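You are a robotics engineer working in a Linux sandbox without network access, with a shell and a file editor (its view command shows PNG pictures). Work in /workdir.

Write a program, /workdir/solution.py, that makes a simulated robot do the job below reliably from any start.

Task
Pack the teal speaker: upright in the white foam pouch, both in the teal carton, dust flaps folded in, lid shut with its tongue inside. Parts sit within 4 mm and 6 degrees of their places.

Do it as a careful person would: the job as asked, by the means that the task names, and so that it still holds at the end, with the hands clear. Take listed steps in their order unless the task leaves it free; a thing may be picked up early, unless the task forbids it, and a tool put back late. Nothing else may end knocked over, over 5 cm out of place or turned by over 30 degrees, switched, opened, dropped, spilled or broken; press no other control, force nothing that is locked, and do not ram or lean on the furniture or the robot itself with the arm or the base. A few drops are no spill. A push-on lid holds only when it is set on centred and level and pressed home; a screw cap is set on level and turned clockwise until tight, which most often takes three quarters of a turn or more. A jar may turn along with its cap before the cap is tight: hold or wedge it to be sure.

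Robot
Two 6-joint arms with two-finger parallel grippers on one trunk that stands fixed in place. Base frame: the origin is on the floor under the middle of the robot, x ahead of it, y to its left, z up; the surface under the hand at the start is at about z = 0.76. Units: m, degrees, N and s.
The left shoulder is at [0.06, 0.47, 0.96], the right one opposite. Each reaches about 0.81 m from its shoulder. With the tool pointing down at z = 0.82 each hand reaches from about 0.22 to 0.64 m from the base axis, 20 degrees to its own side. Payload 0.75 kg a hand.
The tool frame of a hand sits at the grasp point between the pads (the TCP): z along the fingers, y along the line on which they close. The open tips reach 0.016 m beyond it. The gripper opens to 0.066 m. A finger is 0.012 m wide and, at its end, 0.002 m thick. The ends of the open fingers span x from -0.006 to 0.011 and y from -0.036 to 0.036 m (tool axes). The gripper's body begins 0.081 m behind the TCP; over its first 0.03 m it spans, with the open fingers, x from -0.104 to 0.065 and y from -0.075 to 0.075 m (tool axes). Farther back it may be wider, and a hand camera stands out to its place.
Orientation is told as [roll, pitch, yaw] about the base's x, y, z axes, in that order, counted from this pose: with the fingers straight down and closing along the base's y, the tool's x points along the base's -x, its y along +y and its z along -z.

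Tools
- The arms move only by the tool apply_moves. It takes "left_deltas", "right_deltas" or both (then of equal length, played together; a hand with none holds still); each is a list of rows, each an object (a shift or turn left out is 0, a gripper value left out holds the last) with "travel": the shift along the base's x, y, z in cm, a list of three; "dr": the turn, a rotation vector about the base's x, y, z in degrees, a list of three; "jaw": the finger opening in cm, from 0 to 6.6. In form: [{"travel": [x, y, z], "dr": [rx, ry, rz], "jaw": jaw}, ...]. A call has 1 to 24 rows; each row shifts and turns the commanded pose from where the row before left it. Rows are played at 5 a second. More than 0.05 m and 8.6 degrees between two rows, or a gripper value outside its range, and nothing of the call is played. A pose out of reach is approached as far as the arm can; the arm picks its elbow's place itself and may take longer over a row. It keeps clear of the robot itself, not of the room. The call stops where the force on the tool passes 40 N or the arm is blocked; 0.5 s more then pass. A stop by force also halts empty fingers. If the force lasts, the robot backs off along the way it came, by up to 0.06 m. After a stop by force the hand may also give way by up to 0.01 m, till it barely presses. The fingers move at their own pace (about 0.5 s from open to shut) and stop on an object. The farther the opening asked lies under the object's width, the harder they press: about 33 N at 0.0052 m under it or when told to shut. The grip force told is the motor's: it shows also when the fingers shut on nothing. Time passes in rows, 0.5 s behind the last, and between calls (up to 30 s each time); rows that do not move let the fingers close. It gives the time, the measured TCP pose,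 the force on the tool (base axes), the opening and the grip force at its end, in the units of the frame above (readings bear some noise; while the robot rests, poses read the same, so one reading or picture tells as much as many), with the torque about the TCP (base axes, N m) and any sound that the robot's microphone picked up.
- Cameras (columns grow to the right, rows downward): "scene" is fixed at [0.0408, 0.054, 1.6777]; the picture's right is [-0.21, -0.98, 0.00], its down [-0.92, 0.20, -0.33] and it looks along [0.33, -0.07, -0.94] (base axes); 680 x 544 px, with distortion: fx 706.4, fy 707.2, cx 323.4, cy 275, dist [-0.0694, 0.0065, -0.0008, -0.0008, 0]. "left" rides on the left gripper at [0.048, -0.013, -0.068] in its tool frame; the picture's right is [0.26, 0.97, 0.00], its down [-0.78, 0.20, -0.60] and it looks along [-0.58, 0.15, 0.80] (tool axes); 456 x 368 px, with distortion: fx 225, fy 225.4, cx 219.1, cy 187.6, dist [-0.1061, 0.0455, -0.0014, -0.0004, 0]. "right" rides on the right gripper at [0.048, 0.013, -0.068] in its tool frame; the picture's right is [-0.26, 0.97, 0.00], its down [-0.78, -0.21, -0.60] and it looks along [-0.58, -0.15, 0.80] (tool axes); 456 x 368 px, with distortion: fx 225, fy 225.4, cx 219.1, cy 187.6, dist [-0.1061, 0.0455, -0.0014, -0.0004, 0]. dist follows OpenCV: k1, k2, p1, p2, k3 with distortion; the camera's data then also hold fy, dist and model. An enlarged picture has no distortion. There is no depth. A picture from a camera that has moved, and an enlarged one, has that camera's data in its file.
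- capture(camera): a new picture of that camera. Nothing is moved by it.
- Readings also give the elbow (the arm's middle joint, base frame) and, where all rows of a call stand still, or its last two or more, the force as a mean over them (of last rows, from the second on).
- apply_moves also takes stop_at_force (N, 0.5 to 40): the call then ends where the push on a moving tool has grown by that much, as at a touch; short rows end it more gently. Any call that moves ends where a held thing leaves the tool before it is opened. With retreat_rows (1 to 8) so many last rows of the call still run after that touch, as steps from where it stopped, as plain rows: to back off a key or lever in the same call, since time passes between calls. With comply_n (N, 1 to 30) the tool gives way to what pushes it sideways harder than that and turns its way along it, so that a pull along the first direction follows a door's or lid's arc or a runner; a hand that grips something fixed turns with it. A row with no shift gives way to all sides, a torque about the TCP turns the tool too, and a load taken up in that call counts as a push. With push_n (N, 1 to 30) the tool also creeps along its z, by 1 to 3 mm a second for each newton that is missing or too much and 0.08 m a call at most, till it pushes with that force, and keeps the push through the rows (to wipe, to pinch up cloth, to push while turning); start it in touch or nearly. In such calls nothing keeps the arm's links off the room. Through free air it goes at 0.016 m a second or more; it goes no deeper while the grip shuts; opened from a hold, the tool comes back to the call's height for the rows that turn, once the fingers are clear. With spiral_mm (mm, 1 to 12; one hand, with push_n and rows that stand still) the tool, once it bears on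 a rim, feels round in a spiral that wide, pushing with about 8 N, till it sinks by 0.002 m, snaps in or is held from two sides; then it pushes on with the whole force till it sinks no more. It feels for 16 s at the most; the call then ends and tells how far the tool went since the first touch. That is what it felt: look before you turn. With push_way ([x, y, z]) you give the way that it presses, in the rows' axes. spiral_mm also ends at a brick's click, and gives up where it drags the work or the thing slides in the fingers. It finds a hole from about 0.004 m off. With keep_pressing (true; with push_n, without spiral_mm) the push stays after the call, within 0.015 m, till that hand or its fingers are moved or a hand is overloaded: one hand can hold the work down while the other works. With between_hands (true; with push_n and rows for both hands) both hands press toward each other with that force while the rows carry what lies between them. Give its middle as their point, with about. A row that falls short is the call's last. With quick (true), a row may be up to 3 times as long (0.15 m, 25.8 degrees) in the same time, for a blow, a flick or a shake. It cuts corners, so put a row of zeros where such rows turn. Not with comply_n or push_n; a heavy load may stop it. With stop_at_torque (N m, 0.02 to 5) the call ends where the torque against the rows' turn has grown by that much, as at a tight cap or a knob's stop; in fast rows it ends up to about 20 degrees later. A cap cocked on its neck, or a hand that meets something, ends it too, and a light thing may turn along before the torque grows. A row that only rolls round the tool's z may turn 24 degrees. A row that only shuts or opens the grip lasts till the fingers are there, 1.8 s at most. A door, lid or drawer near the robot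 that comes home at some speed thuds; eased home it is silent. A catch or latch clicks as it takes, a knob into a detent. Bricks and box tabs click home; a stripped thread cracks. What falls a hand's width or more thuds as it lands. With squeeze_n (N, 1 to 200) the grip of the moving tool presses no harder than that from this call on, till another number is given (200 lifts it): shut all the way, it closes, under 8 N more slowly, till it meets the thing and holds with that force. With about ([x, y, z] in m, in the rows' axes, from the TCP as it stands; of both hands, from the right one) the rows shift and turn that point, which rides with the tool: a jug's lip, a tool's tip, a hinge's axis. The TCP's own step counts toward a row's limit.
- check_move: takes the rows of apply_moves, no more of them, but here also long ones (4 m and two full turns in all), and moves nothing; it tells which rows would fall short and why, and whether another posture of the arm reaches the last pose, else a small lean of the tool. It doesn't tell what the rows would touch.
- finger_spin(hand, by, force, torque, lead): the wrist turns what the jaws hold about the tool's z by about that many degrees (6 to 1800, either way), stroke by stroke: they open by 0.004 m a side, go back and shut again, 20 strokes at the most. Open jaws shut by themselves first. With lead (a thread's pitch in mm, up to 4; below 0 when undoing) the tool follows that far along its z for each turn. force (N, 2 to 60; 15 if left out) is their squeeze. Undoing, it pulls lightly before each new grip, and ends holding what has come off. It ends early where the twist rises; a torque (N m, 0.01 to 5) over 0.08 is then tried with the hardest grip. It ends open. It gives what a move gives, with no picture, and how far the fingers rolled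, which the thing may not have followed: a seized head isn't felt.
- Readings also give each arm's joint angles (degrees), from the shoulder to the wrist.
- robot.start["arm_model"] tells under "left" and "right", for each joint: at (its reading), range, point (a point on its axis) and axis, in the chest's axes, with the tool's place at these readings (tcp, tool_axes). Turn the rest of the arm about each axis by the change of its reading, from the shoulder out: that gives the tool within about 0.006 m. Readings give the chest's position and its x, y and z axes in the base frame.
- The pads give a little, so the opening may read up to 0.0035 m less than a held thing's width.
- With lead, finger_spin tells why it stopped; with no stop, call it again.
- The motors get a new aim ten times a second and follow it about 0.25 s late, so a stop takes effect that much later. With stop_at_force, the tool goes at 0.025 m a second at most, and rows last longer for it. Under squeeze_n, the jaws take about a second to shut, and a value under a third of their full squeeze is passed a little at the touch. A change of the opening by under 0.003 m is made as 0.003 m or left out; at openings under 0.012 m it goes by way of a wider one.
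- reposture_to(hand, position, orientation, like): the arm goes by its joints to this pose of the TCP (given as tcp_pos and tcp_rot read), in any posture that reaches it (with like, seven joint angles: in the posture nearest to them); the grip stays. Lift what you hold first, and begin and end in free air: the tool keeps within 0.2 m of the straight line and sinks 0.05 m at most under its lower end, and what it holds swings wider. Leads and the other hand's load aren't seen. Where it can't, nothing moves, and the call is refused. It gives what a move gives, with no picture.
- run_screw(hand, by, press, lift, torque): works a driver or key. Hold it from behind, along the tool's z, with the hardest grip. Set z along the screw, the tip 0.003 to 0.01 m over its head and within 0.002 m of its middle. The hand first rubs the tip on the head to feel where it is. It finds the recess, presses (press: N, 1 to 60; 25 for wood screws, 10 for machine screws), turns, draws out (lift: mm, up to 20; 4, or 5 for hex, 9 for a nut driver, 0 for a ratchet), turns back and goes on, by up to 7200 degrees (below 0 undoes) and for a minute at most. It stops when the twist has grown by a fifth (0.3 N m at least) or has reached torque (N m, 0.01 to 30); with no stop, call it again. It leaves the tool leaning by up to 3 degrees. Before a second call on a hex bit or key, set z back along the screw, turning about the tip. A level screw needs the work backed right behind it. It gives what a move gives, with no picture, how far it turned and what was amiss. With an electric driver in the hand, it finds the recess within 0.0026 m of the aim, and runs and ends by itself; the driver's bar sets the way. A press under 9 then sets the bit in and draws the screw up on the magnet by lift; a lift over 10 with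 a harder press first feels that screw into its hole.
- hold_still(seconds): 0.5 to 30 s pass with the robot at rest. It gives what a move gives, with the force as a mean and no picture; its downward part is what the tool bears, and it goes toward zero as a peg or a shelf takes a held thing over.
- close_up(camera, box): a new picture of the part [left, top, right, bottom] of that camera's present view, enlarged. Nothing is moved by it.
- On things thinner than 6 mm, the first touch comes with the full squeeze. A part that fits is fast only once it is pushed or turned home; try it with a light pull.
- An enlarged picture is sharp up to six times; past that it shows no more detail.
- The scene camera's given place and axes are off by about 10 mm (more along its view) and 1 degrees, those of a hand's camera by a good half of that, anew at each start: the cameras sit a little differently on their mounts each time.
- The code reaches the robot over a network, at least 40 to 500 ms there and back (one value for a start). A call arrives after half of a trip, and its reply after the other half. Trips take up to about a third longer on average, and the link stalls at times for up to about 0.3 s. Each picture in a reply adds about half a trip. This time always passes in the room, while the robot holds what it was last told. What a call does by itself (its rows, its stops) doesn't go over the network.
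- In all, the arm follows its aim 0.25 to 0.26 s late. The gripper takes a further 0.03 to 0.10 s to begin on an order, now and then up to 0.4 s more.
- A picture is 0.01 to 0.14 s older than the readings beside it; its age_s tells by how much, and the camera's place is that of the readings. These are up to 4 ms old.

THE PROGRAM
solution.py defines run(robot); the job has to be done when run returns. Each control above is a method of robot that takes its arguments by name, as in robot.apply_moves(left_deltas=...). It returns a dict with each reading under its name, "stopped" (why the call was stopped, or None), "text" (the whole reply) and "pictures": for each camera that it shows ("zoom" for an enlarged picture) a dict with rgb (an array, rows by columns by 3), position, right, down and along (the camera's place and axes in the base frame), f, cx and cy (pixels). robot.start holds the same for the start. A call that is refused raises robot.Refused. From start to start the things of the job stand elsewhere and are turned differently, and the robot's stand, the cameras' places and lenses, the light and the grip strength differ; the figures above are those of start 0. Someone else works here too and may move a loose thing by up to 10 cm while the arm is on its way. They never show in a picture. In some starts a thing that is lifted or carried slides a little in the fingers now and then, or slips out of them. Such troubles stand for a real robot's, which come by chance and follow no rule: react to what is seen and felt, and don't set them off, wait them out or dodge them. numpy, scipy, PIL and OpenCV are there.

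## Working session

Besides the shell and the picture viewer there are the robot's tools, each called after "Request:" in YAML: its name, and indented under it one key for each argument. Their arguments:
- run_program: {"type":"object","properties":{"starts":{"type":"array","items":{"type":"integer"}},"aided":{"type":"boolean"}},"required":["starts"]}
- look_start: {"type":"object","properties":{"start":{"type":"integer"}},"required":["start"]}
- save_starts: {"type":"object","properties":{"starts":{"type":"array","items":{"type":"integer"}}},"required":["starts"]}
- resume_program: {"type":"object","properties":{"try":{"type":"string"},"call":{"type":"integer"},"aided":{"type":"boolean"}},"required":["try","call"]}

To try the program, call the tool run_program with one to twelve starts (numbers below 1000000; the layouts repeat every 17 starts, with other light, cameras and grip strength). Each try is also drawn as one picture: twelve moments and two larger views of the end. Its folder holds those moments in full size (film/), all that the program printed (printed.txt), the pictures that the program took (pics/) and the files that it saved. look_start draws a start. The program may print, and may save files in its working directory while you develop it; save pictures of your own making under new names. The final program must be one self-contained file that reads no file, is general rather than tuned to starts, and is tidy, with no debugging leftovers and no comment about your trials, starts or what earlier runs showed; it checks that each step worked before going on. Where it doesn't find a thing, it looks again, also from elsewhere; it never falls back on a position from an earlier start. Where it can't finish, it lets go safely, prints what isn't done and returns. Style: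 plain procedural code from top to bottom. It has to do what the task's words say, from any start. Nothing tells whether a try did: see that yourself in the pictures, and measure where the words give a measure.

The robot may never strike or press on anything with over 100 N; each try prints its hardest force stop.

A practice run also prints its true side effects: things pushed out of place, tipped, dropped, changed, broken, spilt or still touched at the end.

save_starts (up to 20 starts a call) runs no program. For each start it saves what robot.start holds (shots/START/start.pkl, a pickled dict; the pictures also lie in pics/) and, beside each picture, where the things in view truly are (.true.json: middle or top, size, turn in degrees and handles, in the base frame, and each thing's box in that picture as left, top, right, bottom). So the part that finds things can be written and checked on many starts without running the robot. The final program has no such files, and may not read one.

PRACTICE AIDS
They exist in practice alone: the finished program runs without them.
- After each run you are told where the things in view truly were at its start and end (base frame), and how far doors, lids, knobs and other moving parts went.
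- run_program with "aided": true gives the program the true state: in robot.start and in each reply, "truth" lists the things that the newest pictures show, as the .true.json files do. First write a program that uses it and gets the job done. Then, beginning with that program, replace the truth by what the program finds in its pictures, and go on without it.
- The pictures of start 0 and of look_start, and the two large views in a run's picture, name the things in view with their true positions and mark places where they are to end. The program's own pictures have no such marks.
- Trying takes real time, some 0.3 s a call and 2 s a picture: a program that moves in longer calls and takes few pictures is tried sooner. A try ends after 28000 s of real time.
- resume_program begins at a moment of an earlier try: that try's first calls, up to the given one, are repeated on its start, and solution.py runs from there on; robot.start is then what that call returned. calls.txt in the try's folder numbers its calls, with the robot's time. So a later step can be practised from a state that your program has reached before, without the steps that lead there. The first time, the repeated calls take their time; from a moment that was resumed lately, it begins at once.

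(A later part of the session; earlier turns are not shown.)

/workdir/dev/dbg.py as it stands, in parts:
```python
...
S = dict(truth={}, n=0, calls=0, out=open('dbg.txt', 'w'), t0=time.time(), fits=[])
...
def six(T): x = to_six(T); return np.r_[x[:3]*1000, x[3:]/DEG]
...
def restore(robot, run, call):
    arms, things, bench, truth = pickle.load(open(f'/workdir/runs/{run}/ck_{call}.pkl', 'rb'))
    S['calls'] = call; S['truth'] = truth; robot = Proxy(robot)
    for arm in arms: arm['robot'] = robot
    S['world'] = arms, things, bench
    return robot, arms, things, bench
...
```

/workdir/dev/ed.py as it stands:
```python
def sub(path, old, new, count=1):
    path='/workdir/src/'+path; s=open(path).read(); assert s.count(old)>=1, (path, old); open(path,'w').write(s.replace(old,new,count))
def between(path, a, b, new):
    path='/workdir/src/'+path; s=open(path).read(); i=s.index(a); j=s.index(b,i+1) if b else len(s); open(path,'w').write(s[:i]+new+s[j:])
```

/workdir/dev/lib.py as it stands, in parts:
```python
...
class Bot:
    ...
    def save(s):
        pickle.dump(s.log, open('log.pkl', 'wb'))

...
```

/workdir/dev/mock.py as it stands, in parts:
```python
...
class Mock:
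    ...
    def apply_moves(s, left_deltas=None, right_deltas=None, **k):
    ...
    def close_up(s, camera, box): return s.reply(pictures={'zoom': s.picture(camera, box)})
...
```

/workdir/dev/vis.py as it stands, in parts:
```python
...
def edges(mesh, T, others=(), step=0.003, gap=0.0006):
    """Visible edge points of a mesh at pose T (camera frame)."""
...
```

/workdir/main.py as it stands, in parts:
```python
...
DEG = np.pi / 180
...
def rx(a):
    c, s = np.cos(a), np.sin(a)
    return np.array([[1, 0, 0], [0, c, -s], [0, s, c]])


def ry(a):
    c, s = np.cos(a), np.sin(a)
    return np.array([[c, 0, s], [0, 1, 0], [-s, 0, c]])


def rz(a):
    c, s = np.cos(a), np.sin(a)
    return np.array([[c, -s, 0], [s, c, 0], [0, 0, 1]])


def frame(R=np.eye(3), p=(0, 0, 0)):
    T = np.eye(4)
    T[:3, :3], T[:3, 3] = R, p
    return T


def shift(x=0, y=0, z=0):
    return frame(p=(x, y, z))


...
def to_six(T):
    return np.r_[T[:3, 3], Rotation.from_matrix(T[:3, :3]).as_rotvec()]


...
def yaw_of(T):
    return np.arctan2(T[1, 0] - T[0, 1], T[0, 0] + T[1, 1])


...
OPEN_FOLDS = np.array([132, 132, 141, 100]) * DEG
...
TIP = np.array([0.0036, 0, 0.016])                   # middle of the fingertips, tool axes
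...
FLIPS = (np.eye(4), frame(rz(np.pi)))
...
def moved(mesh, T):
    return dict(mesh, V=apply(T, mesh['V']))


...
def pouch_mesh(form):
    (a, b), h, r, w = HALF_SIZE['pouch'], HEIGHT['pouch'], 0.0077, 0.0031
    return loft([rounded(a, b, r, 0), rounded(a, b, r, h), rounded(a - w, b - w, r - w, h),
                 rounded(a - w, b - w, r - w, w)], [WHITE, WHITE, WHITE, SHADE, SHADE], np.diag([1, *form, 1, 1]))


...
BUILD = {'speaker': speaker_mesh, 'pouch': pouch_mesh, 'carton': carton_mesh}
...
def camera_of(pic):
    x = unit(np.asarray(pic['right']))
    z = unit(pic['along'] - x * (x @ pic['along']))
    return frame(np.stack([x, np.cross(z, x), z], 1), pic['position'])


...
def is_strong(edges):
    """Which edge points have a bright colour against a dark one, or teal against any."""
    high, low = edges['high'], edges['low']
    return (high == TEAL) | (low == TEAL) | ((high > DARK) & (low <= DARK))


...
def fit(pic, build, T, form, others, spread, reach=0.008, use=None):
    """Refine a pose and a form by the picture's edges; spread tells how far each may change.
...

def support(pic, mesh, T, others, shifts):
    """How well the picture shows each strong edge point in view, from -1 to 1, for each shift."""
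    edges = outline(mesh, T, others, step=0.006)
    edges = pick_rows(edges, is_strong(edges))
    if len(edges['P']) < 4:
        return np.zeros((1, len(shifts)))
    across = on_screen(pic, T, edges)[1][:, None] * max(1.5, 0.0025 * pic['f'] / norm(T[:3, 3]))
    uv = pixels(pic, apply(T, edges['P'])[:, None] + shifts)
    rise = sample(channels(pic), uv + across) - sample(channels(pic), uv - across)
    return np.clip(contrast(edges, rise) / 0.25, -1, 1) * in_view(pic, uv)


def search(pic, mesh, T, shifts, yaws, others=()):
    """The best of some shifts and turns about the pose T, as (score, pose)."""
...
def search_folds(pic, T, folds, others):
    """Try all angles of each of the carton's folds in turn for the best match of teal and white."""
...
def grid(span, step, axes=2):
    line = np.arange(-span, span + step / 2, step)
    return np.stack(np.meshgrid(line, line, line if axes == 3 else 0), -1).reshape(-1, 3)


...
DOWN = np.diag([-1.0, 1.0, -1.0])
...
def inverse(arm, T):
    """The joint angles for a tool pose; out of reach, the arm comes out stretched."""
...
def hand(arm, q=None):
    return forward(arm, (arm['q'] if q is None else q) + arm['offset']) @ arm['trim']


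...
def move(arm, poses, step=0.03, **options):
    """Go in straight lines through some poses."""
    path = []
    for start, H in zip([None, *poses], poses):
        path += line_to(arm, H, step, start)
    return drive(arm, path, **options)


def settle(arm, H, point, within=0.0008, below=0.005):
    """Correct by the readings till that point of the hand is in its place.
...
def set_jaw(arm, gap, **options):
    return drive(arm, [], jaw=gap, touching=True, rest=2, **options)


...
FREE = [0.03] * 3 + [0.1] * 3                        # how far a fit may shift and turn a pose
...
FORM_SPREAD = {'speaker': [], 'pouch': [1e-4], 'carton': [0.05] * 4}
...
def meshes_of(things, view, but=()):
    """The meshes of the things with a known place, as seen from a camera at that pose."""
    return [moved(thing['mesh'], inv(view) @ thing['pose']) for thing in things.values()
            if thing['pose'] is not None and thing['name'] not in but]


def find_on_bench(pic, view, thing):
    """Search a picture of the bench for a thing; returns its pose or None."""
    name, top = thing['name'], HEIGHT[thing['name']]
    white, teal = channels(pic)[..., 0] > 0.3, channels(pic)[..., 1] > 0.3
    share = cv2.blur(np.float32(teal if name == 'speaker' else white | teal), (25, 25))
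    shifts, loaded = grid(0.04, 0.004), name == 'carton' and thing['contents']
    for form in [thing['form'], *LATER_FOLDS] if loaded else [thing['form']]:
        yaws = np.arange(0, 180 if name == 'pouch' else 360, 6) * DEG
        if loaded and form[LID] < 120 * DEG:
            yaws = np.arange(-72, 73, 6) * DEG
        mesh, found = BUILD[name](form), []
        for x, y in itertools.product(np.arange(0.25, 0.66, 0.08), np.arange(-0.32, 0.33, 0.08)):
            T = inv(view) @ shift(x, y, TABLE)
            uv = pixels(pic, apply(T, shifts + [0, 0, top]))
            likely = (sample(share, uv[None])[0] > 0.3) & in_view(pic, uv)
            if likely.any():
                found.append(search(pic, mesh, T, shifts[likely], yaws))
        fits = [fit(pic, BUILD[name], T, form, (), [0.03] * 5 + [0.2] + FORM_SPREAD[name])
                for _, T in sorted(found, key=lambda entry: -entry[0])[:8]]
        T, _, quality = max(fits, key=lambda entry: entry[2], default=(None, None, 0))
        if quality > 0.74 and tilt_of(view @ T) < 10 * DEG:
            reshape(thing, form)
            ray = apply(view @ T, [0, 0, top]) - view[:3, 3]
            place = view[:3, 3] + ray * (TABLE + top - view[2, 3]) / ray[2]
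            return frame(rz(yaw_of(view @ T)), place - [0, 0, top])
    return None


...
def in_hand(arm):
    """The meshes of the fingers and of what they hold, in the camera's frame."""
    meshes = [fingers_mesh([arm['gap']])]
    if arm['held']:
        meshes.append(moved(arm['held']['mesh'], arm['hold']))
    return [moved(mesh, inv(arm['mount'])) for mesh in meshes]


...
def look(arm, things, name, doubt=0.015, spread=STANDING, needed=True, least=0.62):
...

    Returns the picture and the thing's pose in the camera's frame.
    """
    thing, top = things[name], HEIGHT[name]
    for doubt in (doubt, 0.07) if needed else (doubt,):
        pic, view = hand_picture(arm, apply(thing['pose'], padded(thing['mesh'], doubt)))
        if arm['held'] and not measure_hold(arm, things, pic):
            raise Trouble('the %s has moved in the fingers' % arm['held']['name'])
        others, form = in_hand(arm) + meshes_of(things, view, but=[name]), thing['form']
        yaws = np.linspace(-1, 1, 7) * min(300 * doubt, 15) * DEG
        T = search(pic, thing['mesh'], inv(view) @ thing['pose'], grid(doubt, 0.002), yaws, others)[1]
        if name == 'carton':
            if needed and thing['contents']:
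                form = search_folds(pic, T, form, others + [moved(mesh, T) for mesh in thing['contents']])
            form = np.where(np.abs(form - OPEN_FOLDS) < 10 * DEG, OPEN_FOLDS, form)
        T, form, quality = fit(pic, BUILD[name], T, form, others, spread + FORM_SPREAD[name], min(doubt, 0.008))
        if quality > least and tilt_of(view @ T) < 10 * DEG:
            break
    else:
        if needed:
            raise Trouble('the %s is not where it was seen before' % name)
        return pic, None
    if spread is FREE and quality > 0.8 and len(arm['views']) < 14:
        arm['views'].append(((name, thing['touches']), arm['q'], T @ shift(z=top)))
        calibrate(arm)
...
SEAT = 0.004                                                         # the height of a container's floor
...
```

View /tmp/m.png

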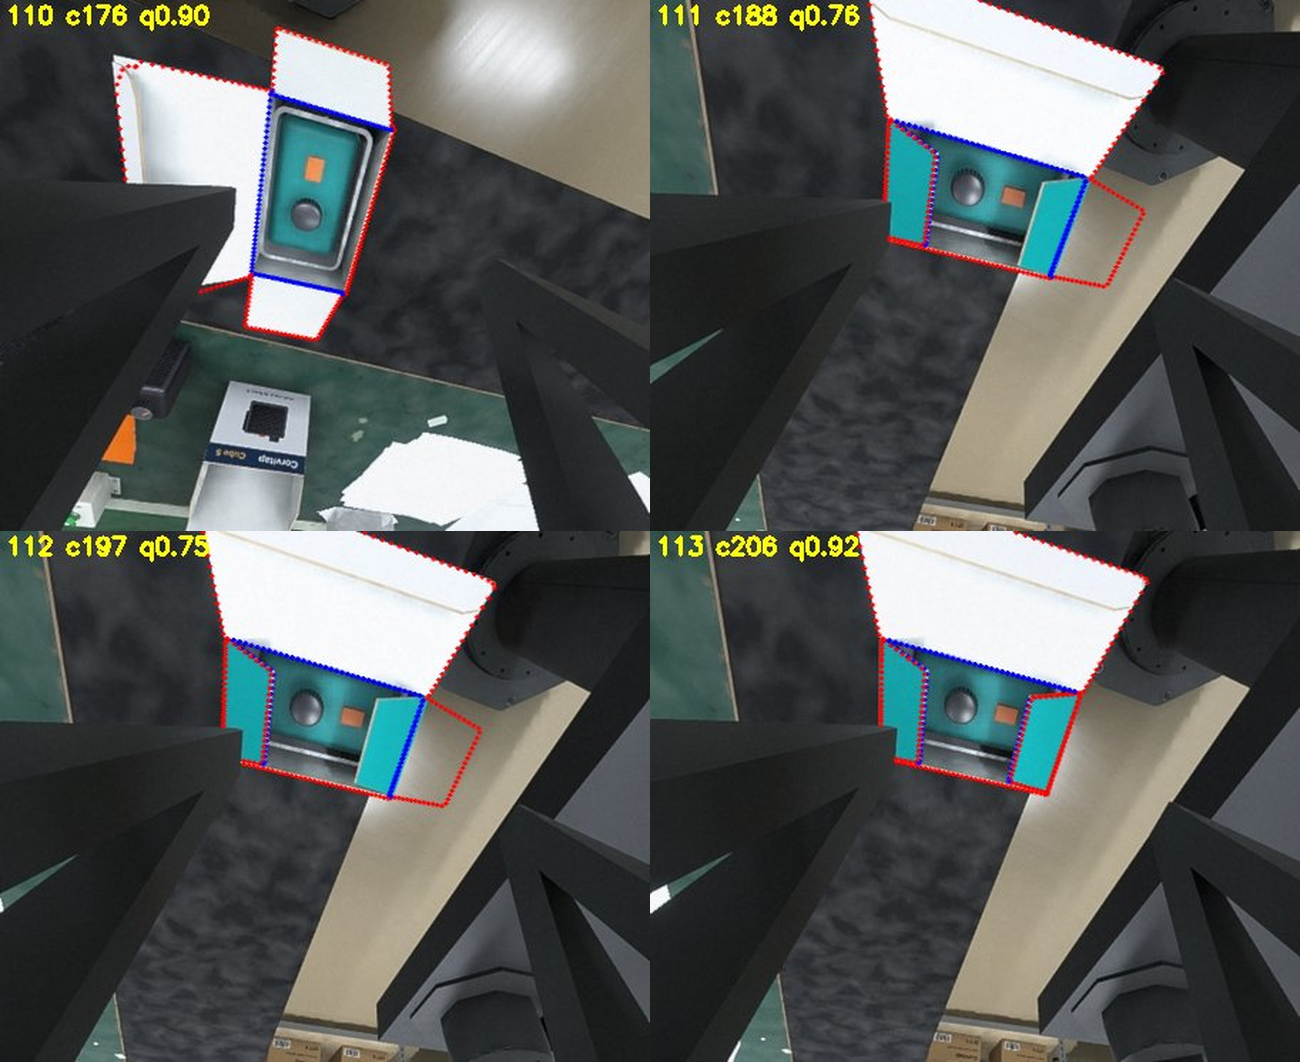

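```bash
cd /workdir; cat runs/042_start12/pics/063_zoom.json | head -c 600; echo; cat > /tmp/e1.py <<'EOF'
import sys; sys.path.insert(0, 'dev')
from ed import *
sub('e_look.py', """        others, form = in_hand(arm) + meshes_of(things, view, but=[name]), thing['form']
""", """        others, forms = in_hand(arm) + meshes_of(things, view, but=[name]), [thing['form']]
""")
sub('e_look.py', """                form = search_folds(pic, T, form, others + [moved(mesh, T) for mesh in thing['contents']])
            form = np.where(np.abs(form - OPEN_FOLDS) < 10 * DEG, OPEN_FOLDS, form)
        T, form, quality = fit(pic, BUILD[name], T, form, others, spread + FORM_SPREAD[name], min(doubt, 0.008))
""", """                found = search_folds(pic, T, forms[0], others + [moved(mesh, T) for mesh in thing['contents']])
                forms = [found] + forms * int(np.abs(found - forms[0]).max() > 10 * DEG)
            forms = [np.where(np.abs(form - OPEN_FOLDS) < 10 * DEG, OPEN_FOLDS, form) for form in forms]
        T, form, quality = best_of(fit(pic, BUILD[name], T, form, others, spread + FORM_SPREAD[name], min(doubt, 0.008))
                                   for form in forms)
""")
sub('c_vision.py', """def support(pic""", """def best_of(fits):
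    return max(fits, key=lambda entry: entry[2], default=(None, None, 0))


def support(pic""")
sub('e_look.py', """        fits = [fit(pic, BUILD[name], T, form, (), [0.03] * 5 + [0.2] + FORM_SPREAD[name])
                for _, T in sorted(found, key=lambda entry: -entry[0])[:8]]
        T, _, quality = max(fits, key=lambda entry: entry[2], default=(None, None, 0))
""", """        T, _, quality = best_of(fit(pic, BUILD[name], T, form, (), [0.03] * 5 + [0.2] + FORM_SPREAD[name])
                                for _, T in sorted(found, key=lambda entry: -entry[0])[:8])
""")
EOF
python3 /tmp/e1.py; sh dev/build.sh
cat > dev/seat_test.py <<'EOF'
import sys, glob, re, json, pickle, os; sys.path.insert(0, '/workdir')
import numpy as np, cv2
from PIL import Image
from main import *
np.set_printoptions(precision=2, suppress=True, linewidth=200)
def load(run, n):
    f = f'/workdir/runs/{run}/pics/{n:03d}_zoom'
    pic = json.load(open(f + '.json')); pic['rgb'] = np.array(Image.open(f + '.png').convert('RGB'))
    return {k: np.array(v) if isinstance(v, list) else v for k, v in pic.items()}
def true_pose(t): return frame(rz(t['yaw']*DEG), [*t['centre'][:2], t['centre'][2]-t['size'][2]/2])
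def cases():
    for f in sorted(glob.glob('/workdir/runs/0[345]*/dbg.txt')):
        run = f.split('/')[-2]
        if run[:3] not in sys.argv[1:]: continue
        for l in open(f):
            m = re.match(r'\[(\d+)\] SEAT (\w+)', l)
            if not m: continue
            n, name = int(m[1]), m[2]; container = 'pouch' if name == 'speaker' else 'carton'
            cks = sorted(int(c.split('_')[-1][:-4]) for c in glob.glob(f'/workdir/runs/{run}/ck_*.pkl'))
            k = min(c for c in cks if c >= n)
            if k - n > 5: continue
            arms, things, bench, truth = pickle.load(open(f'/workdir/runs/{run}/ck_{k}.pkl', 'rb'))
            pic = load(run, n)
            arm = min(arms, key=lambda a: norm(hand(a)[:3, 3] - pic['position'])) if k == n else arms[0]
            arm['q'] = inverse(arm, camera_of(pic) @ inv(arm['given'])); arm['gap'] = 0.066
            view = hand(arm) @ arm['mount']; th = things[container]
            T = search(pic, th['mesh'], inv(view) @ th['pose'], grid(0.02, 0.002), [0], in_hand(arm))[1]
            T, form, q = fit(pic, BUILD[container], T, th['form'], in_hand(arm), FREE + FORM_SPREAD[container], 0.008)
            C = true_pose(truth[container])
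            if np.cos(yaw_of(C) - yaw_of(th['pose'])) < 0: C = C @ FLIPS[1]
            yield run, n, name, container, arm, th, pic, T, q, (inv(C) @ true_pose(truth['speaker']))[:3, 3], (inv(C) @ true_pose(truth['pouch']))[:3, 3]
if __name__ == '__main__':
    errs = []
    for run, n, name, container, arm, target, pic, T, q0, true, tp in cases():
        wrap = [moved(pouch_mesh([1]), shift(z=SEAT))] if name == 'pouch' else []
        others = in_hand(arm) + [moved(mesh, T) for mesh in (target['mesh'], *wrap)]
        meant = shift(z=SEAT * (1 + len(wrap)))
        def controls(edges):
            return is_strong(edges) & (np.abs(edges['P'][:, :2]) < [0.03, 0.015]).all(1)
        fits = [fit(pic, speaker_mesh, T @ meant @ flip, np.zeros(0), others, [0.01, 0.01, float(os.environ.get('Z', 0.0005)), 0.002, 0.002, 0.02], 0.007, controls) for flip in FLIPS]
        U, _, quality = best_of(fits); seat = to_six(inv(T) @ U)[:3] * 1000; errs.append(seat - true * 1000)
        print(run, n, name, f'{q0:.2f}', np.round([f[2] for f in fits], 2), seat.round(1), (true*1000).round(1))
    print(np.mean(errs, 0), np.std(errs, 0))
EOF
python3 dev/seat_test.py 033 034 042
```

```text
cat: runs/042_start12/pics/063_zoom.json: No such file or directory
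Traceback (most recent call last):
  File "/workdir/dev/seat_test.py", line 34, in <module>
    for run, n, name, container, arm, target, pic, T, q0, true, tp in cases():
                                                                      ~~~~~^^
  File "/workdir/dev/seat_test.py", line 23, in cases
    pic = load(run, n)
  File "/workdir/dev/seat_test.py", line 8, in load
    pic = json.load(open(f + '.json')); pic['rgb'] = np.array(Image.open(f + '.png').convert('RGB'))
                    ~~~~^^^^^^^^^^^^^
FileNotFoundError: [Errno 2] No such file or directory: '/workdir/runs/033_start0/pics/046_zoom.json'
```

```bash
cd /workdir; ls runs/042_start12/pics | grep json | tr '\n' ' '; echo; grep -n close_up runs/042_start12/calls.txt | cut -d' ' -f1 | cut -d: -f2 | tr '\n' ' '; echo; cat runs/042_start12/pics/007_zoom.json; du -sh runs
```

```text
000_left.json 000_right.json 000_scene.json 006_scene.json 007_zoom.json 010_zoom.json 011_zoom.json 014_zoom.json 015_zoom.json 017_zoom.json 018_zoom.json 021_zoom.json 023_zoom.json 026_zoom.json 028_zoom.json 029_zoom.json 032_zoom.json 033_zoom.json 035_zoom.json 036_zoom.json 039_zoom.json 041_zoom.json 044_zoom.json 046_zoom.json 049_zoom.json 060_zoom.json 062_zoom.json 067_zoom.json 077_zoom.json 081_zoom.json 083_zoom.json 090_zoom.json 096_zoom.json 098_zoom.json 101_zoom.json 103_zoom.json 113_zoom.json 124_zoom.json 134_zoom.json 137_zoom.json 152_zoom.json 161_zoom.json 165_zoom.json 178_zoom.json 180_zoom.json 182_zoom.json 184_zoom.json 186_zoom.json 198_zoom.json 
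6 8 9 11 12 14 15 17 19 21 23 24 26 27 29 30 32 34 36 38 40 49 51 55 63 66 68 74 79 81 83 85 93 103 112 115 127 135 138 149 151 153 155 157 167 
{"position": [0.2538, 0.4889, 1.1175], "right": [-0.2602, 0.9655, -0.0132], "down": [0.786, 0.2197, 0.5778], "along": [0.5607, 0.14, -0.8161], "f": 211.1, "cx": 218.7, "cy": 189.2, "age_s": 0.104}2.1G	runs
```

```bash
cd /workdir; python3 - <<'EOF'
s = open('dev/seat_test.py').read()
s = s.replace("    f = f'/workdir/runs/{run}/pics/{n:03d}_zoom'\n", """    calls = [int(l.split()[0]) for l in open(f'/workdir/runs/{run}/calls.txt') if 'close_up' in l]
    f = sorted(glob.glob(f'/workdir/runs/{run}/pics/*_zoom.json'))[calls.index(n)][:-5]
""")
open('dev/seat_test.py', 'w').write(s)
EOF
python3 dev/seat_test.py 033 034 042
```

```text
033_start0 46 speaker 1.00 [1.   0.21] [1.6 0.3 4. ] [2.  0.1 4. ]
033_start0 130 pouch 0.97 [0.21 0.87] [-1.  0.  8.] [-0.9  1.1  8. ]
033_start1 51 speaker 1.00 [1.   0.08] [ 3.9 -1.8  4. ] [ 4.  -1.5  4. ]
033_start1 128 pouch 0.95 [0.1  0.89] [-4.4 -0.8  8. ] [-4.9  1.4  8. ]
033_start15 65 speaker 1.00 [0.18 1.  ] [-3.8 -0.1  4. ] [-3.   0.9  4. ]
033_start15 124 pouch 0.97 [0.13 0.87] [-4.1 -3.2  8. ] [-4.3 -2.6  8. ]
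033_start2 82 speaker 1.00 [0.2 1. ] [-1.2  1.8  4. ] [-1.2  1.9  4. ]
033_start2 151 pouch 0.97 [0.31 0.87] [-1.9 -3.2  8. ] [-1.3 -2.9  8. ]
033_start4 45 speaker 1.00 [1.   0.15] [-2.9  0.6  4. ] [-2.2  0.1  4. ]
033_start4 127 pouch 0.98 [0.92 0.24] [-2.6 -0.2  8. ] [-2.   0.2  8. ]
033_start5 50 speaker 1.00 [0.2 1. ] [-2.4 -2.2  4. ] [-1.9 -2.1  4. ]
033_start5 132 pouch 0.97 [0.18 0.86] [-2.6  0.9  8. ] [-2.9  1.3  8. ]
033_start6 43 speaker 1.00 [1.   0.24] [-0.1  1.5  4. ] [-0.1  1.4  4. ]
033_start6 123 pouch 0.97 [0.36 1.  ] [ 2.  -1.6  8. ] [ 1.9 -1.2  8. ]
033_start7 117 speaker 1.00 [1.   0.18] [ 1.6 -0.1  4. ] [1.  0.1 4. ]
033_start7 201 pouch 0.96 [0.33 0.92] [ 0.2 -4.1  8. ] [ 0.6 -4.1  8. ]
034_start10 41 speaker 1.00 [0.13 0.92] [-2.4 -2.   4. ] [-2.6 -1.4  4. ]
034_start10 121 pouch 0.96 [0.87 0.21] [3.4 1.3 8. ] [4.2 1.6 8. ]
034_start3 45 speaker 1.00 [1.   0.21] [0.3 0.5 4. ] [0.5 0.8 4. ]
034_start3 100 pouch 0.97 [0.24 0.87] [-0.6 -0.2  8. ] [ 0. -0.  8.]
034_start8 45 speaker 1.00 [0.22 1.  ] [-0.8 -0.6  4. ] [-1.4 -0.   4. ]
034_start8 122 pouch 0.95 [0.8  0.21] [0.9 0.7 8. ] [1.2 1.9 8. ]
034_start9 61 speaker 1.00 [0.11 1.  ] [-0.1 -0.7  4. ] [0. 0. 4.]
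034_start9 137 pouch 0.97 [0.87 0.21] [ 2.  -2.9  8. ] [ 1.8 -3.1  8. ]
042_start11 48 speaker 1.00 [0.71 0.16] [ 1.1 -0.6  4. ] [1.2 0.7 4. ]
042_start11 125 pouch 0.97 [0.32 0.82] [-2.7 -2.2  8. ] [-2.2 -1.8  8. ]
042_start11 206 pouch 0.99 [0.16 0.97] [-2.  -0.3  8. ] [-2.2 -0.1  8. ]
042_start12 63 speaker 1.00 [0.28 1.  ] [4.1 1.3 4. ] [4.6 2.  4. ]
042_start12 112 pouch 0.91 [0.24 0.89] [ 5.3 -1.8  8. ] [ 5.  -0.3  8. ]
042_start13 50 speaker 1.00 [0.08 1.  ] [-4.   0.1  4. ] [-3.9  0.7  4. ]
042_start13 126 pouch 0.97 [0.35 0.97] [-1.3 -4.3  8. ] [-1.4 -3.9  8. ]
042_start13 157 pouch 0.99 [0.26 1.  ] [-1.2 -4.3  8. ] [-1. -4.  8.]
042_start14 46 speaker 1.00 [1.   0.24] [ 0.  -1.8  4. ] [ 0.5 -2.2  4. ]
042_start14 128 pouch 0.96 [0.92 0.21] [0.7 1.  8. ] [1.1 1.9 8. ]
[-0.15 -0.47 -0.02] [0.38 0.54 0.02]
```

```bash
cd /workdir; cat > dev/drop_an.py <<'EOF'
import sys, glob, pickle, re; sys.path.insert(0, '/workdir')
import numpy as np
from main import *
np.set_printoptions(precision=1, suppress=True, linewidth=200)
def tp(t): return frame(rz(t['yaw']*DEG), [*t['centre'][:2], t['centre'][2]-t['size'][2]/2])
for f in sorted(glob.glob('/workdir/runs/0*/dbg.txt')):
    run = f.split('/')[-2]
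    if run[:3] not in sys.argv[1:]: continue
    L = open(f).read().split('\n'); last = None; slides = []
    for i, l in enumerate(L):
        m = re.match(r'\[(\d+)\] CK pick', l)
        if m: last = int(m[1])
        m = re.search(r'hold True.*change \[([^]]*)\]', l)
        if m:
            v = np.array(m[1].split(), float)
            if abs(v[2]) > 2 or abs(v[4]) > 3: slides.append(v[[0, 2, 4]].tolist())
        m = re.match(r'\[(\d+)\] SEAT speaker True', l)
        if m and last:
            try: a = pickle.load(open(f'/workdir/runs/{run}/ck_{last}.pkl', 'rb'))[3]; b = pickle.load(open(f'/workdir/runs/{run}/ck_{m[1]}.pkl', 'rb'))[3]
            except Exception: continue
            R = tp(b['speaker'])[:3, :3]; d = lambda x, y: (R.T @ (tp(x)[:3, 3] - tp(y)[:3, 3]) * 1000)[:2]
            s = [x for x in L[:i] if 'settle' in x][-1]
            out = (run, 'pouch moved', d(b['pouch'], a['pouch']), 'speaker from old pouch', d(b['speaker'], a['pouch']), 'in', d(b['speaker'], b['pouch']), re.search(r'turn \[[^]]*\]', s)[0], s.count('[') - 2)
    print(*out, slides)
EOF
python3 dev/drop_an.py 033 034 042
```

```text
033_start0 pouch moved [ 0.1 -3. ] speaker from old pouch [ 2.1 -2.9] in [2.  0.1] turn [-0.2 -0.  -0.1] 3 [[0.0, -6.8, 0.3]]
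033_start1 pouch moved [ 0.8 -1.8] speaker from old pouch [ 4.8 -3.3] in [ 4.  -1.5] turn [ 0.   0.2 -0.1] 3 []
033_start15 pouch moved [ 3.2 -5.9] speaker from old pouch [ 6.2 -6.8] in [ 3.  -0.9] turn [-0.4 -0.1 -0. ] 4 []
033_start2 pouch moved [-0.6 -6.7] speaker from old pouch [ 0.5 -8.6] in [ 1.2 -1.9] turn [ 0.1 -0.2  0.2] 4 [[-0.5, -10.6, 1.1]]
033_start4 pouch moved [-0.5 -0.9] speaker from old pouch [-2.7 -0.8] in [-2.2  0.1] turn [ 0.1 -0.1  0.1] 2 []
033_start5 pouch moved [ 0. -1.] speaker from old pouch [2.  1.1] in [1.9 2.1] turn [0.4 0.1 0.1] 7 [[0.7, -3.5, -0.1]]
033_start6 pouch moved [ 1.  -4.9] speaker from old pouch [ 0.9 -3.5] in [-0.1  1.4] turn [ 0.   0.1 -0. ] 2 []
033_start7 pouch moved [ 1.3 -3.9] speaker from old pouch [ 2.3 -3.9] in [1.  0.1] turn [-0.3  0.5  0. ] 4 []
034_start10 pouch moved [-0.3 -5.8] speaker from old pouch [ 2.3 -4.4] in [2.6 1.4] turn [ 0.2 -0.4  0. ] 1 []
034_start3 pouch moved [0. 0.] speaker from old pouch [0.5 0.8] in [0.5 0.8] turn [-0.2 -0.1 -0. ] 2 []
034_start8 pouch moved [-0.7 -0.7] speaker from old pouch [ 0.7 -0.7] in [1.4 0. ] turn [ 0.1 -0.4  0. ] 5 [[-0.3, -4.0, -0.4], [0.0, -6.2, -0.1]]
034_start9 pouch moved [-0.1 -3. ] speaker from old pouch [-0.1 -3. ] in [0. 0.] turn [-0.1 -0.  -0.2] 2 []
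042_start11 pouch moved [0. 0.] speaker from old pouch [1.3 0.6] in [1.3 0.6] turn [ 0.2 -0.1 -0.2] 5 []
042_start12 pouch moved [-2.5 -4.3] speaker from old pouch [-7.1 -6.3] in [-4.6 -2. ] turn [-0.3 -0.3  0. ] 5 []
042_start13 pouch moved [ 2.3 -4.5] speaker from old pouch [ 6.2 -5.2] in [ 3.9 -0.7] turn [-0.1 -0.3 -0.3] 5 [[0.2, -6.4, -0.3]]
042_start14 pouch moved [-0.5 -5.6] speaker from old pouch [ 0.  -7.8] in [ 0.5 -2.2] turn [-0.3  0.5  0.2] 6 [[-0.2, -9.8, 0.4]]
```

```bash
cd /workdir; cat > solution.py <<'EOF'
def show(r, tag=''):
    print(tag, [(t['centre'], t['yaw'], t.get('tilt')) + (t['size'][1],) for t in r['truth'] if t['name'] in ('teal speaker', 'white foam pouch')], r['right_grip_width'], r['right_tcp_pos'][2], r['right_force'], r.get('stopped'))
def run(robot):
    show(robot.start)
    for n in range(7):
        r = robot.apply_moves(right_deltas=[{'travel': [0, 0, -0.25]}] * 2 + [{}]); show(r, n)
    from PIL import Image
    Image.fromarray(robot.close_up(camera='right', box=[100, 60, 400, 330])['pictures']['zoom']['rgb']).save('in.png')
    show(robot.apply_moves(right_deltas=[{'jaw': 5.5}, {}], squeeze_n=200))
    show(robot.apply_moves(right_deltas=[{'travel': [0, 0, 1.2]}] * 6 + [{}]))
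EOF
```

```text
(no output)
```

Request:
resume_program:
  try: "042_start12"
  call: 59
  aided: true

```text
start 12: the program ran to its end; ended at 117 s after 10 calls; force stops 0; side effects: pouch is still touched; teal speaker is still touched; picture: runs/048_start12/film.png
truly, at the start (base frame, m): teal carton middle [0.428, 0.175, 0.819], turned 22.0 degrees; white foam pouch middle [0.323, 0.024, 0.805], turned -114.0 degrees; teal speaker middle [0.308, -0.187, 0.808], turned 155.0 degrees; right teal dust flap middle [0.366, 0.149, 0.889], turned to 132.0 degrees (shut 0.0, open 90.0); tongue of the teal carton middle [0.457, 0.101, 0.926], turned to 100.0 degrees (shut 90.0, open 0.0); teal carton lid middle [0.45, 0.12, 0.899], turned to 140.1 degrees (shut 0.0, open 90.0); volume knob middle [0.563, -0.087, 0.85], turned to 60.0 degrees (shut 0.0, open 120.0); power key middle [0.562, -0.114, 0.846], slid to -0.0 (shut 0.0, open 0.002); left teal dust flap middle [0.491, 0.198, 0.889], turned to 132.0 degrees (shut 0.0, open 90.0); power key middle [0.557, 0.006, 0.846], slid to -0.0 (shut 0.0, open 0.002); volume knob middle [0.554, 0.033, 0.85], turned to 60.0 degrees (shut 0.0, open 120.0); volume knob middle [0.565, -0.207, 0.85], turned to 60.0 degrees (shut 0.0, open 120.0); carrying strap middle [0.558, -0.036, 0.809], turned to -0.0 degrees (shut 0.0, open 180.0); carrying strap middle [0.555, -0.156, 0.809], turned to -0.0 degrees (shut 0.0, open 180.0); portable speaker middle [0.56, -0.112, 0.802], turned -96.0 degrees; portable speaker middle [0.555, 0.008, 0.802], turned -86.0 degrees
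truly, at the end (base frame, m): teal carton middle [0.428, 0.175, 0.819], turned 22.0 degrees; white foam pouch middle [0.323, 0.024, 0.853], turned -112.0 degrees; teal speaker middle [0.323, 0.023, 0.867], turned -112.0 degrees; right teal dust flap middle [0.366, 0.149, 0.889], turned to 132.0 degrees (shut 0.0, open 90.0); tongue of the teal carton middle [0.457, 0.101, 0.926], turned to 100.0 degrees (shut 90.0, open 0.0); teal carton lid middle [0.45, 0.12, 0.899], turned to 140.1 degrees (shut 0.0, open 90.0); volume knob middle [0.554, 0.033, 0.85], turned to 60.0 degrees (shut 0.0, open 120.0); left teal dust flap middle [0.491, 0.198, 0.889], turned to 132.0 degrees (shut 0.0, open 90.0); power key middle [0.557, 0.006, 0.846], slid to -0.0 (shut 0.0, open 0.002); portable speaker middle [0.555, 0.008, 0.802], turned -86.0 degrees; carrying strap middle [0.558, -0.036, 0.809], turned to -0.0 degrees (shut 0.0, open 180.0); volume knob middle [0.563, -0.087, 0.85], turned to 60.0 degrees (shut 0.0, open 120.0); power key middle [0.562, -0.114, 0.846], slid to -0.0 (shut 0.0, open 0.002); portable speaker middle [0.56, -0.112, 0.802], turned -96.0 degrees; left dust flap middle [0.623, 0.106, 0.894], turned to 90.0 degrees (shut 0.0, open 90.0); volume knob middle [0.565, -0.207, 0.85], turned to 60.0 degrees (shut 0.0, open 120.0)
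truly, parts that move: right teal dust flap turns from 0 (shut) to 90 (open) degrees: 132 at the start, 132 to 132 on the way, 132 at the end; tongue of the teal carton turns from 90 (shut) to 0 (open) degrees: 100 at the start, 100 to 100 on the way, 100 at the end; teal carton lid turns from 0 (shut) to 90 (open) degrees: 140.1 at the start, 140.1 to 140.1 on the way, 140.1 at the end; volume knob turns from 0 (shut) to 120 (open) degrees: 60 at the start, 60 to 60 on the way, 60 at the end; power key slides from 0 (shut) to 2 (open) mm: -0 at the start, -0 to -0 on the way, -0 at the end; left teal dust flap turns from 0 (shut) to 90 (open) degrees: 132 at the start, 132 to 132 on the way, 132 at the end; volume knob turns from 0 (shut) to 120 (open) degrees: 60 at the start, 60 to 60 on the way, 60 at the end; volume knob turns from 0 (shut) to 120 (open) degrees: 60 at the start, 60 to 60 on the way, 60 at the end
 [([0.322, 0.024, 0.805], -114.0, 0, 0.062), ([0.322, 0.025, 0.836], -114.0, 1, 0.052)] 0.0516 0.8717 [2.2, 4.7, -3.2] None
0 [([0.322, 0.024, 0.805], -114.0, 0, 0.062), ([0.321, 0.024, 0.833], -114.0, 1, 0.052)] 0.0516 0.8682 [5.0, 10.1, -1.3] None
1 [([0.322, 0.024, 0.805], -114.0, 0, 0.062), ([0.322, 0.026, 0.832], -114.0, 1, 0.052)] 0.0516 0.867 [4.4, 8.8, 1.1] None
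2 [([0.322, 0.024, 0.804], -115.0, 0, 0.062), ([0.322, 0.026, 0.829], -114.0, 1, 0.052)] 0.0516 0.8648 [3.9, 5.0, 0.4] None
3 [([0.322, 0.024, 0.8], -114.0, 0, 0.062), ([0.321, 0.025, 0.823], -114.0, 1, 0.052)] 0.0516 0.8583 [0.6, 0.8, -0.2] None
4 [([0.325, 0.029, 0.801], -114.0, 0, 0.062), ([0.322, 0.026, 0.824], -114.0, 2, 0.052)] 0.0516 0.8592 [1.0, 2.6, 0.7] None
5 [([0.324, 0.029, 0.8], -114.0, 0, 0.062), ([0.322, 0.026, 0.821], -114.0, 2, 0.052)] 0.0516 0.8571 [0.8, 2.0, 3.7] None
6 [([0.325, 0.029, 0.798], -114.0, 0, 0.062), ([0.322, 0.027, 0.818], -114.0, 2, 0.052)] 0.0516 0.8534 [1.9, 1.1, 4.7] None
 [([0.328, 0.029, 0.806], -112.0, 4, 0.062), ([0.326, 0.028, 0.818], -112.0, 3, 0.052)] 0.0548 0.8583 [0.1, -1.4, 11.9] None
 [([0.324, 0.024, 0.853], -112.0, 6, 0.062), ([0.323, 0.023, 0.867], -112.0, 5, 0.052)] 0.0552 0.9073 [-4.8, -10.7, -5.2] None
```

```bash
cd /workdir; cat > solution.py <<'EOF'
import sys; sys.path.insert(0, '/workdir/dev')
import dbg
from dbg import *
def run(robot):
    robot, arms, things, bench = restore(robot, '042_start12', 63)
    arm = arms[1]; off = shift(-0.0004, -0.0062); out = {}
    R0 = min((f[:3, :3] @ DOWN for f in FLIPS), key=lambda R: norm(to_six(inv(hand(arm)) @ true_pose('speaker') @ frame(R))[3:]))
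    grip = frame(R0, [-0.0121, 0, 0.0875]) @ frame(p=-TIP)
    if (true_pose('speaker')[:3, :3] @ [1, 0, 0]) @ (things['pouch']['pose'] @ frame(p=things['pouch']['contents'][0]['V'][-40:-8].mean(0)) - things['pouch']['pose'])[:3, 3] > 0: print('knob at +x'); grip = shift(0.0242) @ grip
    first = True
    for h, roll, pitch in [(24, 0, 0), (12, 0, 0), (6, 0, 0), (24, 2, 0), (24, -2, 0), (24, 0, 2), (24, 0, -2)] * 8:
        G = off @ true_pose('speaker') @ grip
        m.move(arm, [shift(z=0.03) @ G, G] if first else [G], step=0.012, jaw=0.034); first = False
        m.settle(arm, G, TIP, within=0.002, below=0.0015)
        m.set_jaw(arm, 0, squeeze_n=25)
        hold = inv(hand(arm)) @ off @ true_pose('speaker')
        P = true_pose('pouch')
        if np.cos(yaw_of(P) - yaw_of(true_pose('speaker'))) < 0: P = P @ FLIPS[1]
        H = off @ P @ shift(z=0.004 + h / 1000 + 0.03) @ frame(rx(roll * DEG) @ ry(pitch * DEG)) @ shift(z=-0.03) @ inv(hold)
        m.move(arm, [H], step=0.01, rest=2)
        a, pa = true_pose('speaker'), true_pose('pouch'); tilt = S['truth']['speaker']['tilt']
        m.set_jaw(arm, 0.034)
        b, pb = true_pose('speaker'), true_pose('pouch')
        d = lambda x, y: (b[:3, :3].T @ (x[:3, 3] - y[:3, 3]) * 1000)
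        out.setdefault((h, roll, pitch), []).append(np.r_[d(b, a), d(b, pb)[0], tilt].round(0))
    for k, v in out.items(): print(k, *np.array(v).T.astype(int).tolist())
EOF
```

```text
(no output)
```

Request:
resume_program:
  try: "042_start12"
  call: 63
  aided: true

```text
start 12: the program ran to its end; ended at 511 s after 265 calls; force stops 0; side effects: none; picture: runs/049_start12/film.png
truly, at the start (base frame, m): teal carton middle [0.428, 0.175, 0.819], turned 22.0 degrees; white foam pouch middle [0.323, 0.024, 0.805], turned -114.0 degrees; teal speaker middle [0.308, -0.187, 0.808], turned 155.0 degrees; right teal dust flap middle [0.366, 0.149, 0.889], turned to 132.0 degrees (shut 0.0, open 90.0); tongue of the teal carton middle [0.457, 0.101, 0.926], turned to 100.0 degrees (shut 90.0, open 0.0); teal carton lid middle [0.45, 0.12, 0.899], turned to 140.1 degrees (shut 0.0, open 90.0); volume knob middle [0.563, -0.087, 0.85], turned to 60.0 degrees (shut 0.0, open 120.0); power key middle [0.562, -0.114, 0.846], slid to -0.0 (shut 0.0, open 0.002); left teal dust flap middle [0.491, 0.198, 0.889], turned to 132.0 degrees (shut 0.0, open 90.0); power key middle [0.557, 0.006, 0.846], slid to -0.0 (shut 0.0, open 0.002); volume knob middle [0.554, 0.033, 0.85], turned to 60.0 degrees (shut 0.0, open 120.0); volume knob middle [0.565, -0.207, 0.85], turned to 60.0 degrees (shut 0.0, open 120.0); carrying strap middle [0.558, -0.036, 0.809], turned to -0.0 degrees (shut 0.0, open 180.0); carrying strap middle [0.555, -0.156, 0.809], turned to -0.0 degrees (shut 0.0, open 180.0); portable speaker middle [0.56, -0.112, 0.802], turned -96.0 degrees; portable speaker middle [0.555, 0.008, 0.802], turned -86.0 degrees
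truly, at the end (base frame, m): teal carton middle [0.428, 0.175, 0.819], turned 22.0 degrees; white foam pouch middle [0.301, -0.018, 0.805], turned -123.0 degrees; teal speaker middle [0.297, -0.02, 0.812], turned -123.0 degrees; right teal dust flap middle [0.366, 0.149, 0.889], turned to 132.0 degrees (shut 0.0, open 90.0); tongue of the teal carton middle [0.457, 0.101, 0.926], turned to 100.0 degrees (shut 90.0, open 0.0); teal carton lid middle [0.45, 0.12, 0.899], turned to 140.1 degrees (shut 0.0, open 90.0); volume knob middle [0.554, 0.033, 0.85], turned to 60.0 degrees (shut 0.0, open 120.0); power key middle [0.557, 0.006, 0.846], slid to -0.0 (shut 0.0, open 0.002); portable speaker middle [0.555, 0.008, 0.802], turned -86.0 degrees; left teal dust flap middle [0.491, 0.198, 0.889], turned to 132.0 degrees (shut 0.0, open 90.0); volume knob middle [0.563, -0.087, 0.85], turned to 60.0 degrees (shut 0.0, open 120.0); power key middle [0.562, -0.114, 0.846], slid to -0.0 (shut 0.0, open 0.002); portable speaker middle [0.56, -0.112, 0.802], turned -96.0 degrees; volume knob middle [0.565, -0.207, 0.85], turned to 60.0 degrees (shut 0.0, open 120.0); left dust flap middle [0.623, 0.106, 0.894], turned to 90.0 degrees (shut 0.0, open 90.0); power key middle [0.567, -0.234, 0.846], slid to -0.0 (shut 0.0, open 0.002)
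truly, parts that move: right teal dust flap turns from 0 (shut) to 90 (open) degrees: 132 at the start, 132 to 132 on the way, 132 at the end; tongue of the teal carton turns from 90 (shut) to 0 (open) degrees: 100 at the start, 100 to 100 on the way, 100 at the end; teal carton lid turns from 0 (shut) to 90 (open) degrees: 140.1 at the start, 140.1 to 140.1 on the way, 140.1 at the end; volume knob turns from 0 (shut) to 120 (open) degrees: 60 at the start, 60 to 60 on the way, 60 at the end; power key slides from 0 (shut) to 2 (open) mm: -0 at the start, -0 to -0 on the way, -0 at the end; left teal dust flap turns from 0 (shut) to 90 (open) degrees: 132 at the start, 132 to 132 on the way, 132 at the end; volume knob turns from 0 (shut) to 120 (open) degrees: 60 at the start, 60 to 60 on the way, 60 at the end; volume knob turns from 0 (shut) to 120 (open) degrees: 60 at the start, 60 to 60 on the way, 60 at the end
(24, 0, 0) [1, 3, 1, 0, 2, 2, 3, 4] [0, -1, 0, 0, 0, 1, 1, 0] [-22, -21, -20, -21, -19, -19, -19, -20] [1, 3, 2, 0, 2, 4, 4, 4] [1, 0, 1, 0, 1, 1, 0, 0]
(12, 0, 0) [1, 0, 0, 2, 0, 0, 0, 0] [0, 0, 0, 0, 0, 0, 0, 1] [-10, -10, -9, -9, -13, -9, -12, -10] [2, 2, 1, 3, 0, 0, 1, 2] [1, 0, 1, 1, 0, 0, 0, 0]
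(6, 0, 0) [-1, 0, 0, 1, -2, 0, 0, 0] [0, 0, 0, 0, 0, 0, 0, 0] [-4, -5, -3, -2, -10, -10, -2, -3] [0, 0, 2, 4, -4, 0, 1, 3] [0, 0, 0, 1, 0, 0, 0, 1]
(24, 2, 0) [-2, -2, -3, 3, 2, 5, 2, 1] [9, 1, 4, 3, 3, 4, 3, 9] [-24, -27, -23, -23, -18, -18, -21, -21] [0, -2, -2, 3, 2, 4, 4, 1] [2, 2, 2, 2, 2, 2, 2, 2]
(24, -2, 0) [-3, 1, 0, -2, 5, 1, 6, 4] [-5, -9, 1, -2, -5, -3, -4, -3] [-26, -21, -20, -23, -19, -20, -21, -20] [-4, 1, 2, -3, 4, 3, 4, 4] [2, 2, 2, 2, 2, 2, 2, 2]
(24, 0, 2) [-2, -2, -2, -4, -3, -4, 0, -2] [0, 0, 0, -3, 1, 2, 0, 0] [-19, -20, -18, -21, -19, -19, -18, -21] [-1, 1, -2, -4, -2, 0, 2, -3] [2, 2, 2, 2, 1, 1, 1, 2]
(24, 0, -2) [2, 4, 5, 4, 8, 4, 5, 4] [0, 0, 0, 0, 2, 0, 1, -3] [-20, -21, -22, -21, -21, -21, -21, -21] [2, 4, 4, 3, 4, 4, 4, 4] [2, 2, 2, 2, 3, 2, 2, 2]
```

```bash
cd /workdir
cat > solution.py <<'EOF'
import sys; sys.path.insert(0, '/workdir/dev')
import dbg
from dbg import *
def run(robot):
    robot, arms, things, bench = restore(robot, '042_start12', 63)
    arm = arms[1]; off = shift(-0.0004, -0.0062); out = {}
    R0 = min((f[:3, :3] @ DOWN for f in FLIPS), key=lambda R: norm(to_six(inv(hand(arm)) @ true_pose('pouch') @ frame(R))[3:]))
    grip = frame(R0, [0, 0, 0.070]) @ frame(p=-TIP); home = shift(0, -0.04) @ true_pose('pouch')
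    relx = lambda: round(1000 * (inv(true_pose('pouch')) @ true_pose('speaker'))[0, 3], 1)
    for h, pitch in [(20, 4), (20, 4), (20, -4), (20, -4), (20, 8), (20, -8), (20, -8), (20, 8), (8, 12), (8, -12), (8, -12), (8, 12), (35, 4), (35, -4), (35, -4), (35, 4)] * 2:
        G = off @ true_pose('pouch') @ grip
        m.move(arm, [shift(z=0.05) @ G, shift(z=0.028) @ G], step=0.012, jaw=0.066)
        m.settle(arm, shift(z=0.028) @ G, TIP, within=0.0008); m.move(arm, [G], step=0.01)
        x0 = relx(); m.set_jaw(arm, 0, squeeze_n=25)
        hold = inv(hand(arm)) @ off @ true_pose('pouch')
        H = off @ home @ shift(z=h / 1000 + 0.05 * abs(np.sin(pitch * DEG))) @ frame(ry(pitch * DEG)) @ inv(hold)
        m.move(arm, [H], step=0.01, rest=2)
        pa = true_pose('pouch'); tilt = S['truth']['pouch']['tilt']; gap = arm['gap']
        m.set_jaw(arm, 0.066)
        print(h, pitch, 'tilt', tilt, gap, 'rel', x0, '->', relx(), 'pouch moved', six(inv(pa) @ true_pose('pouch'))[:3].round(0))
EOF
```

```text
(no output)
```

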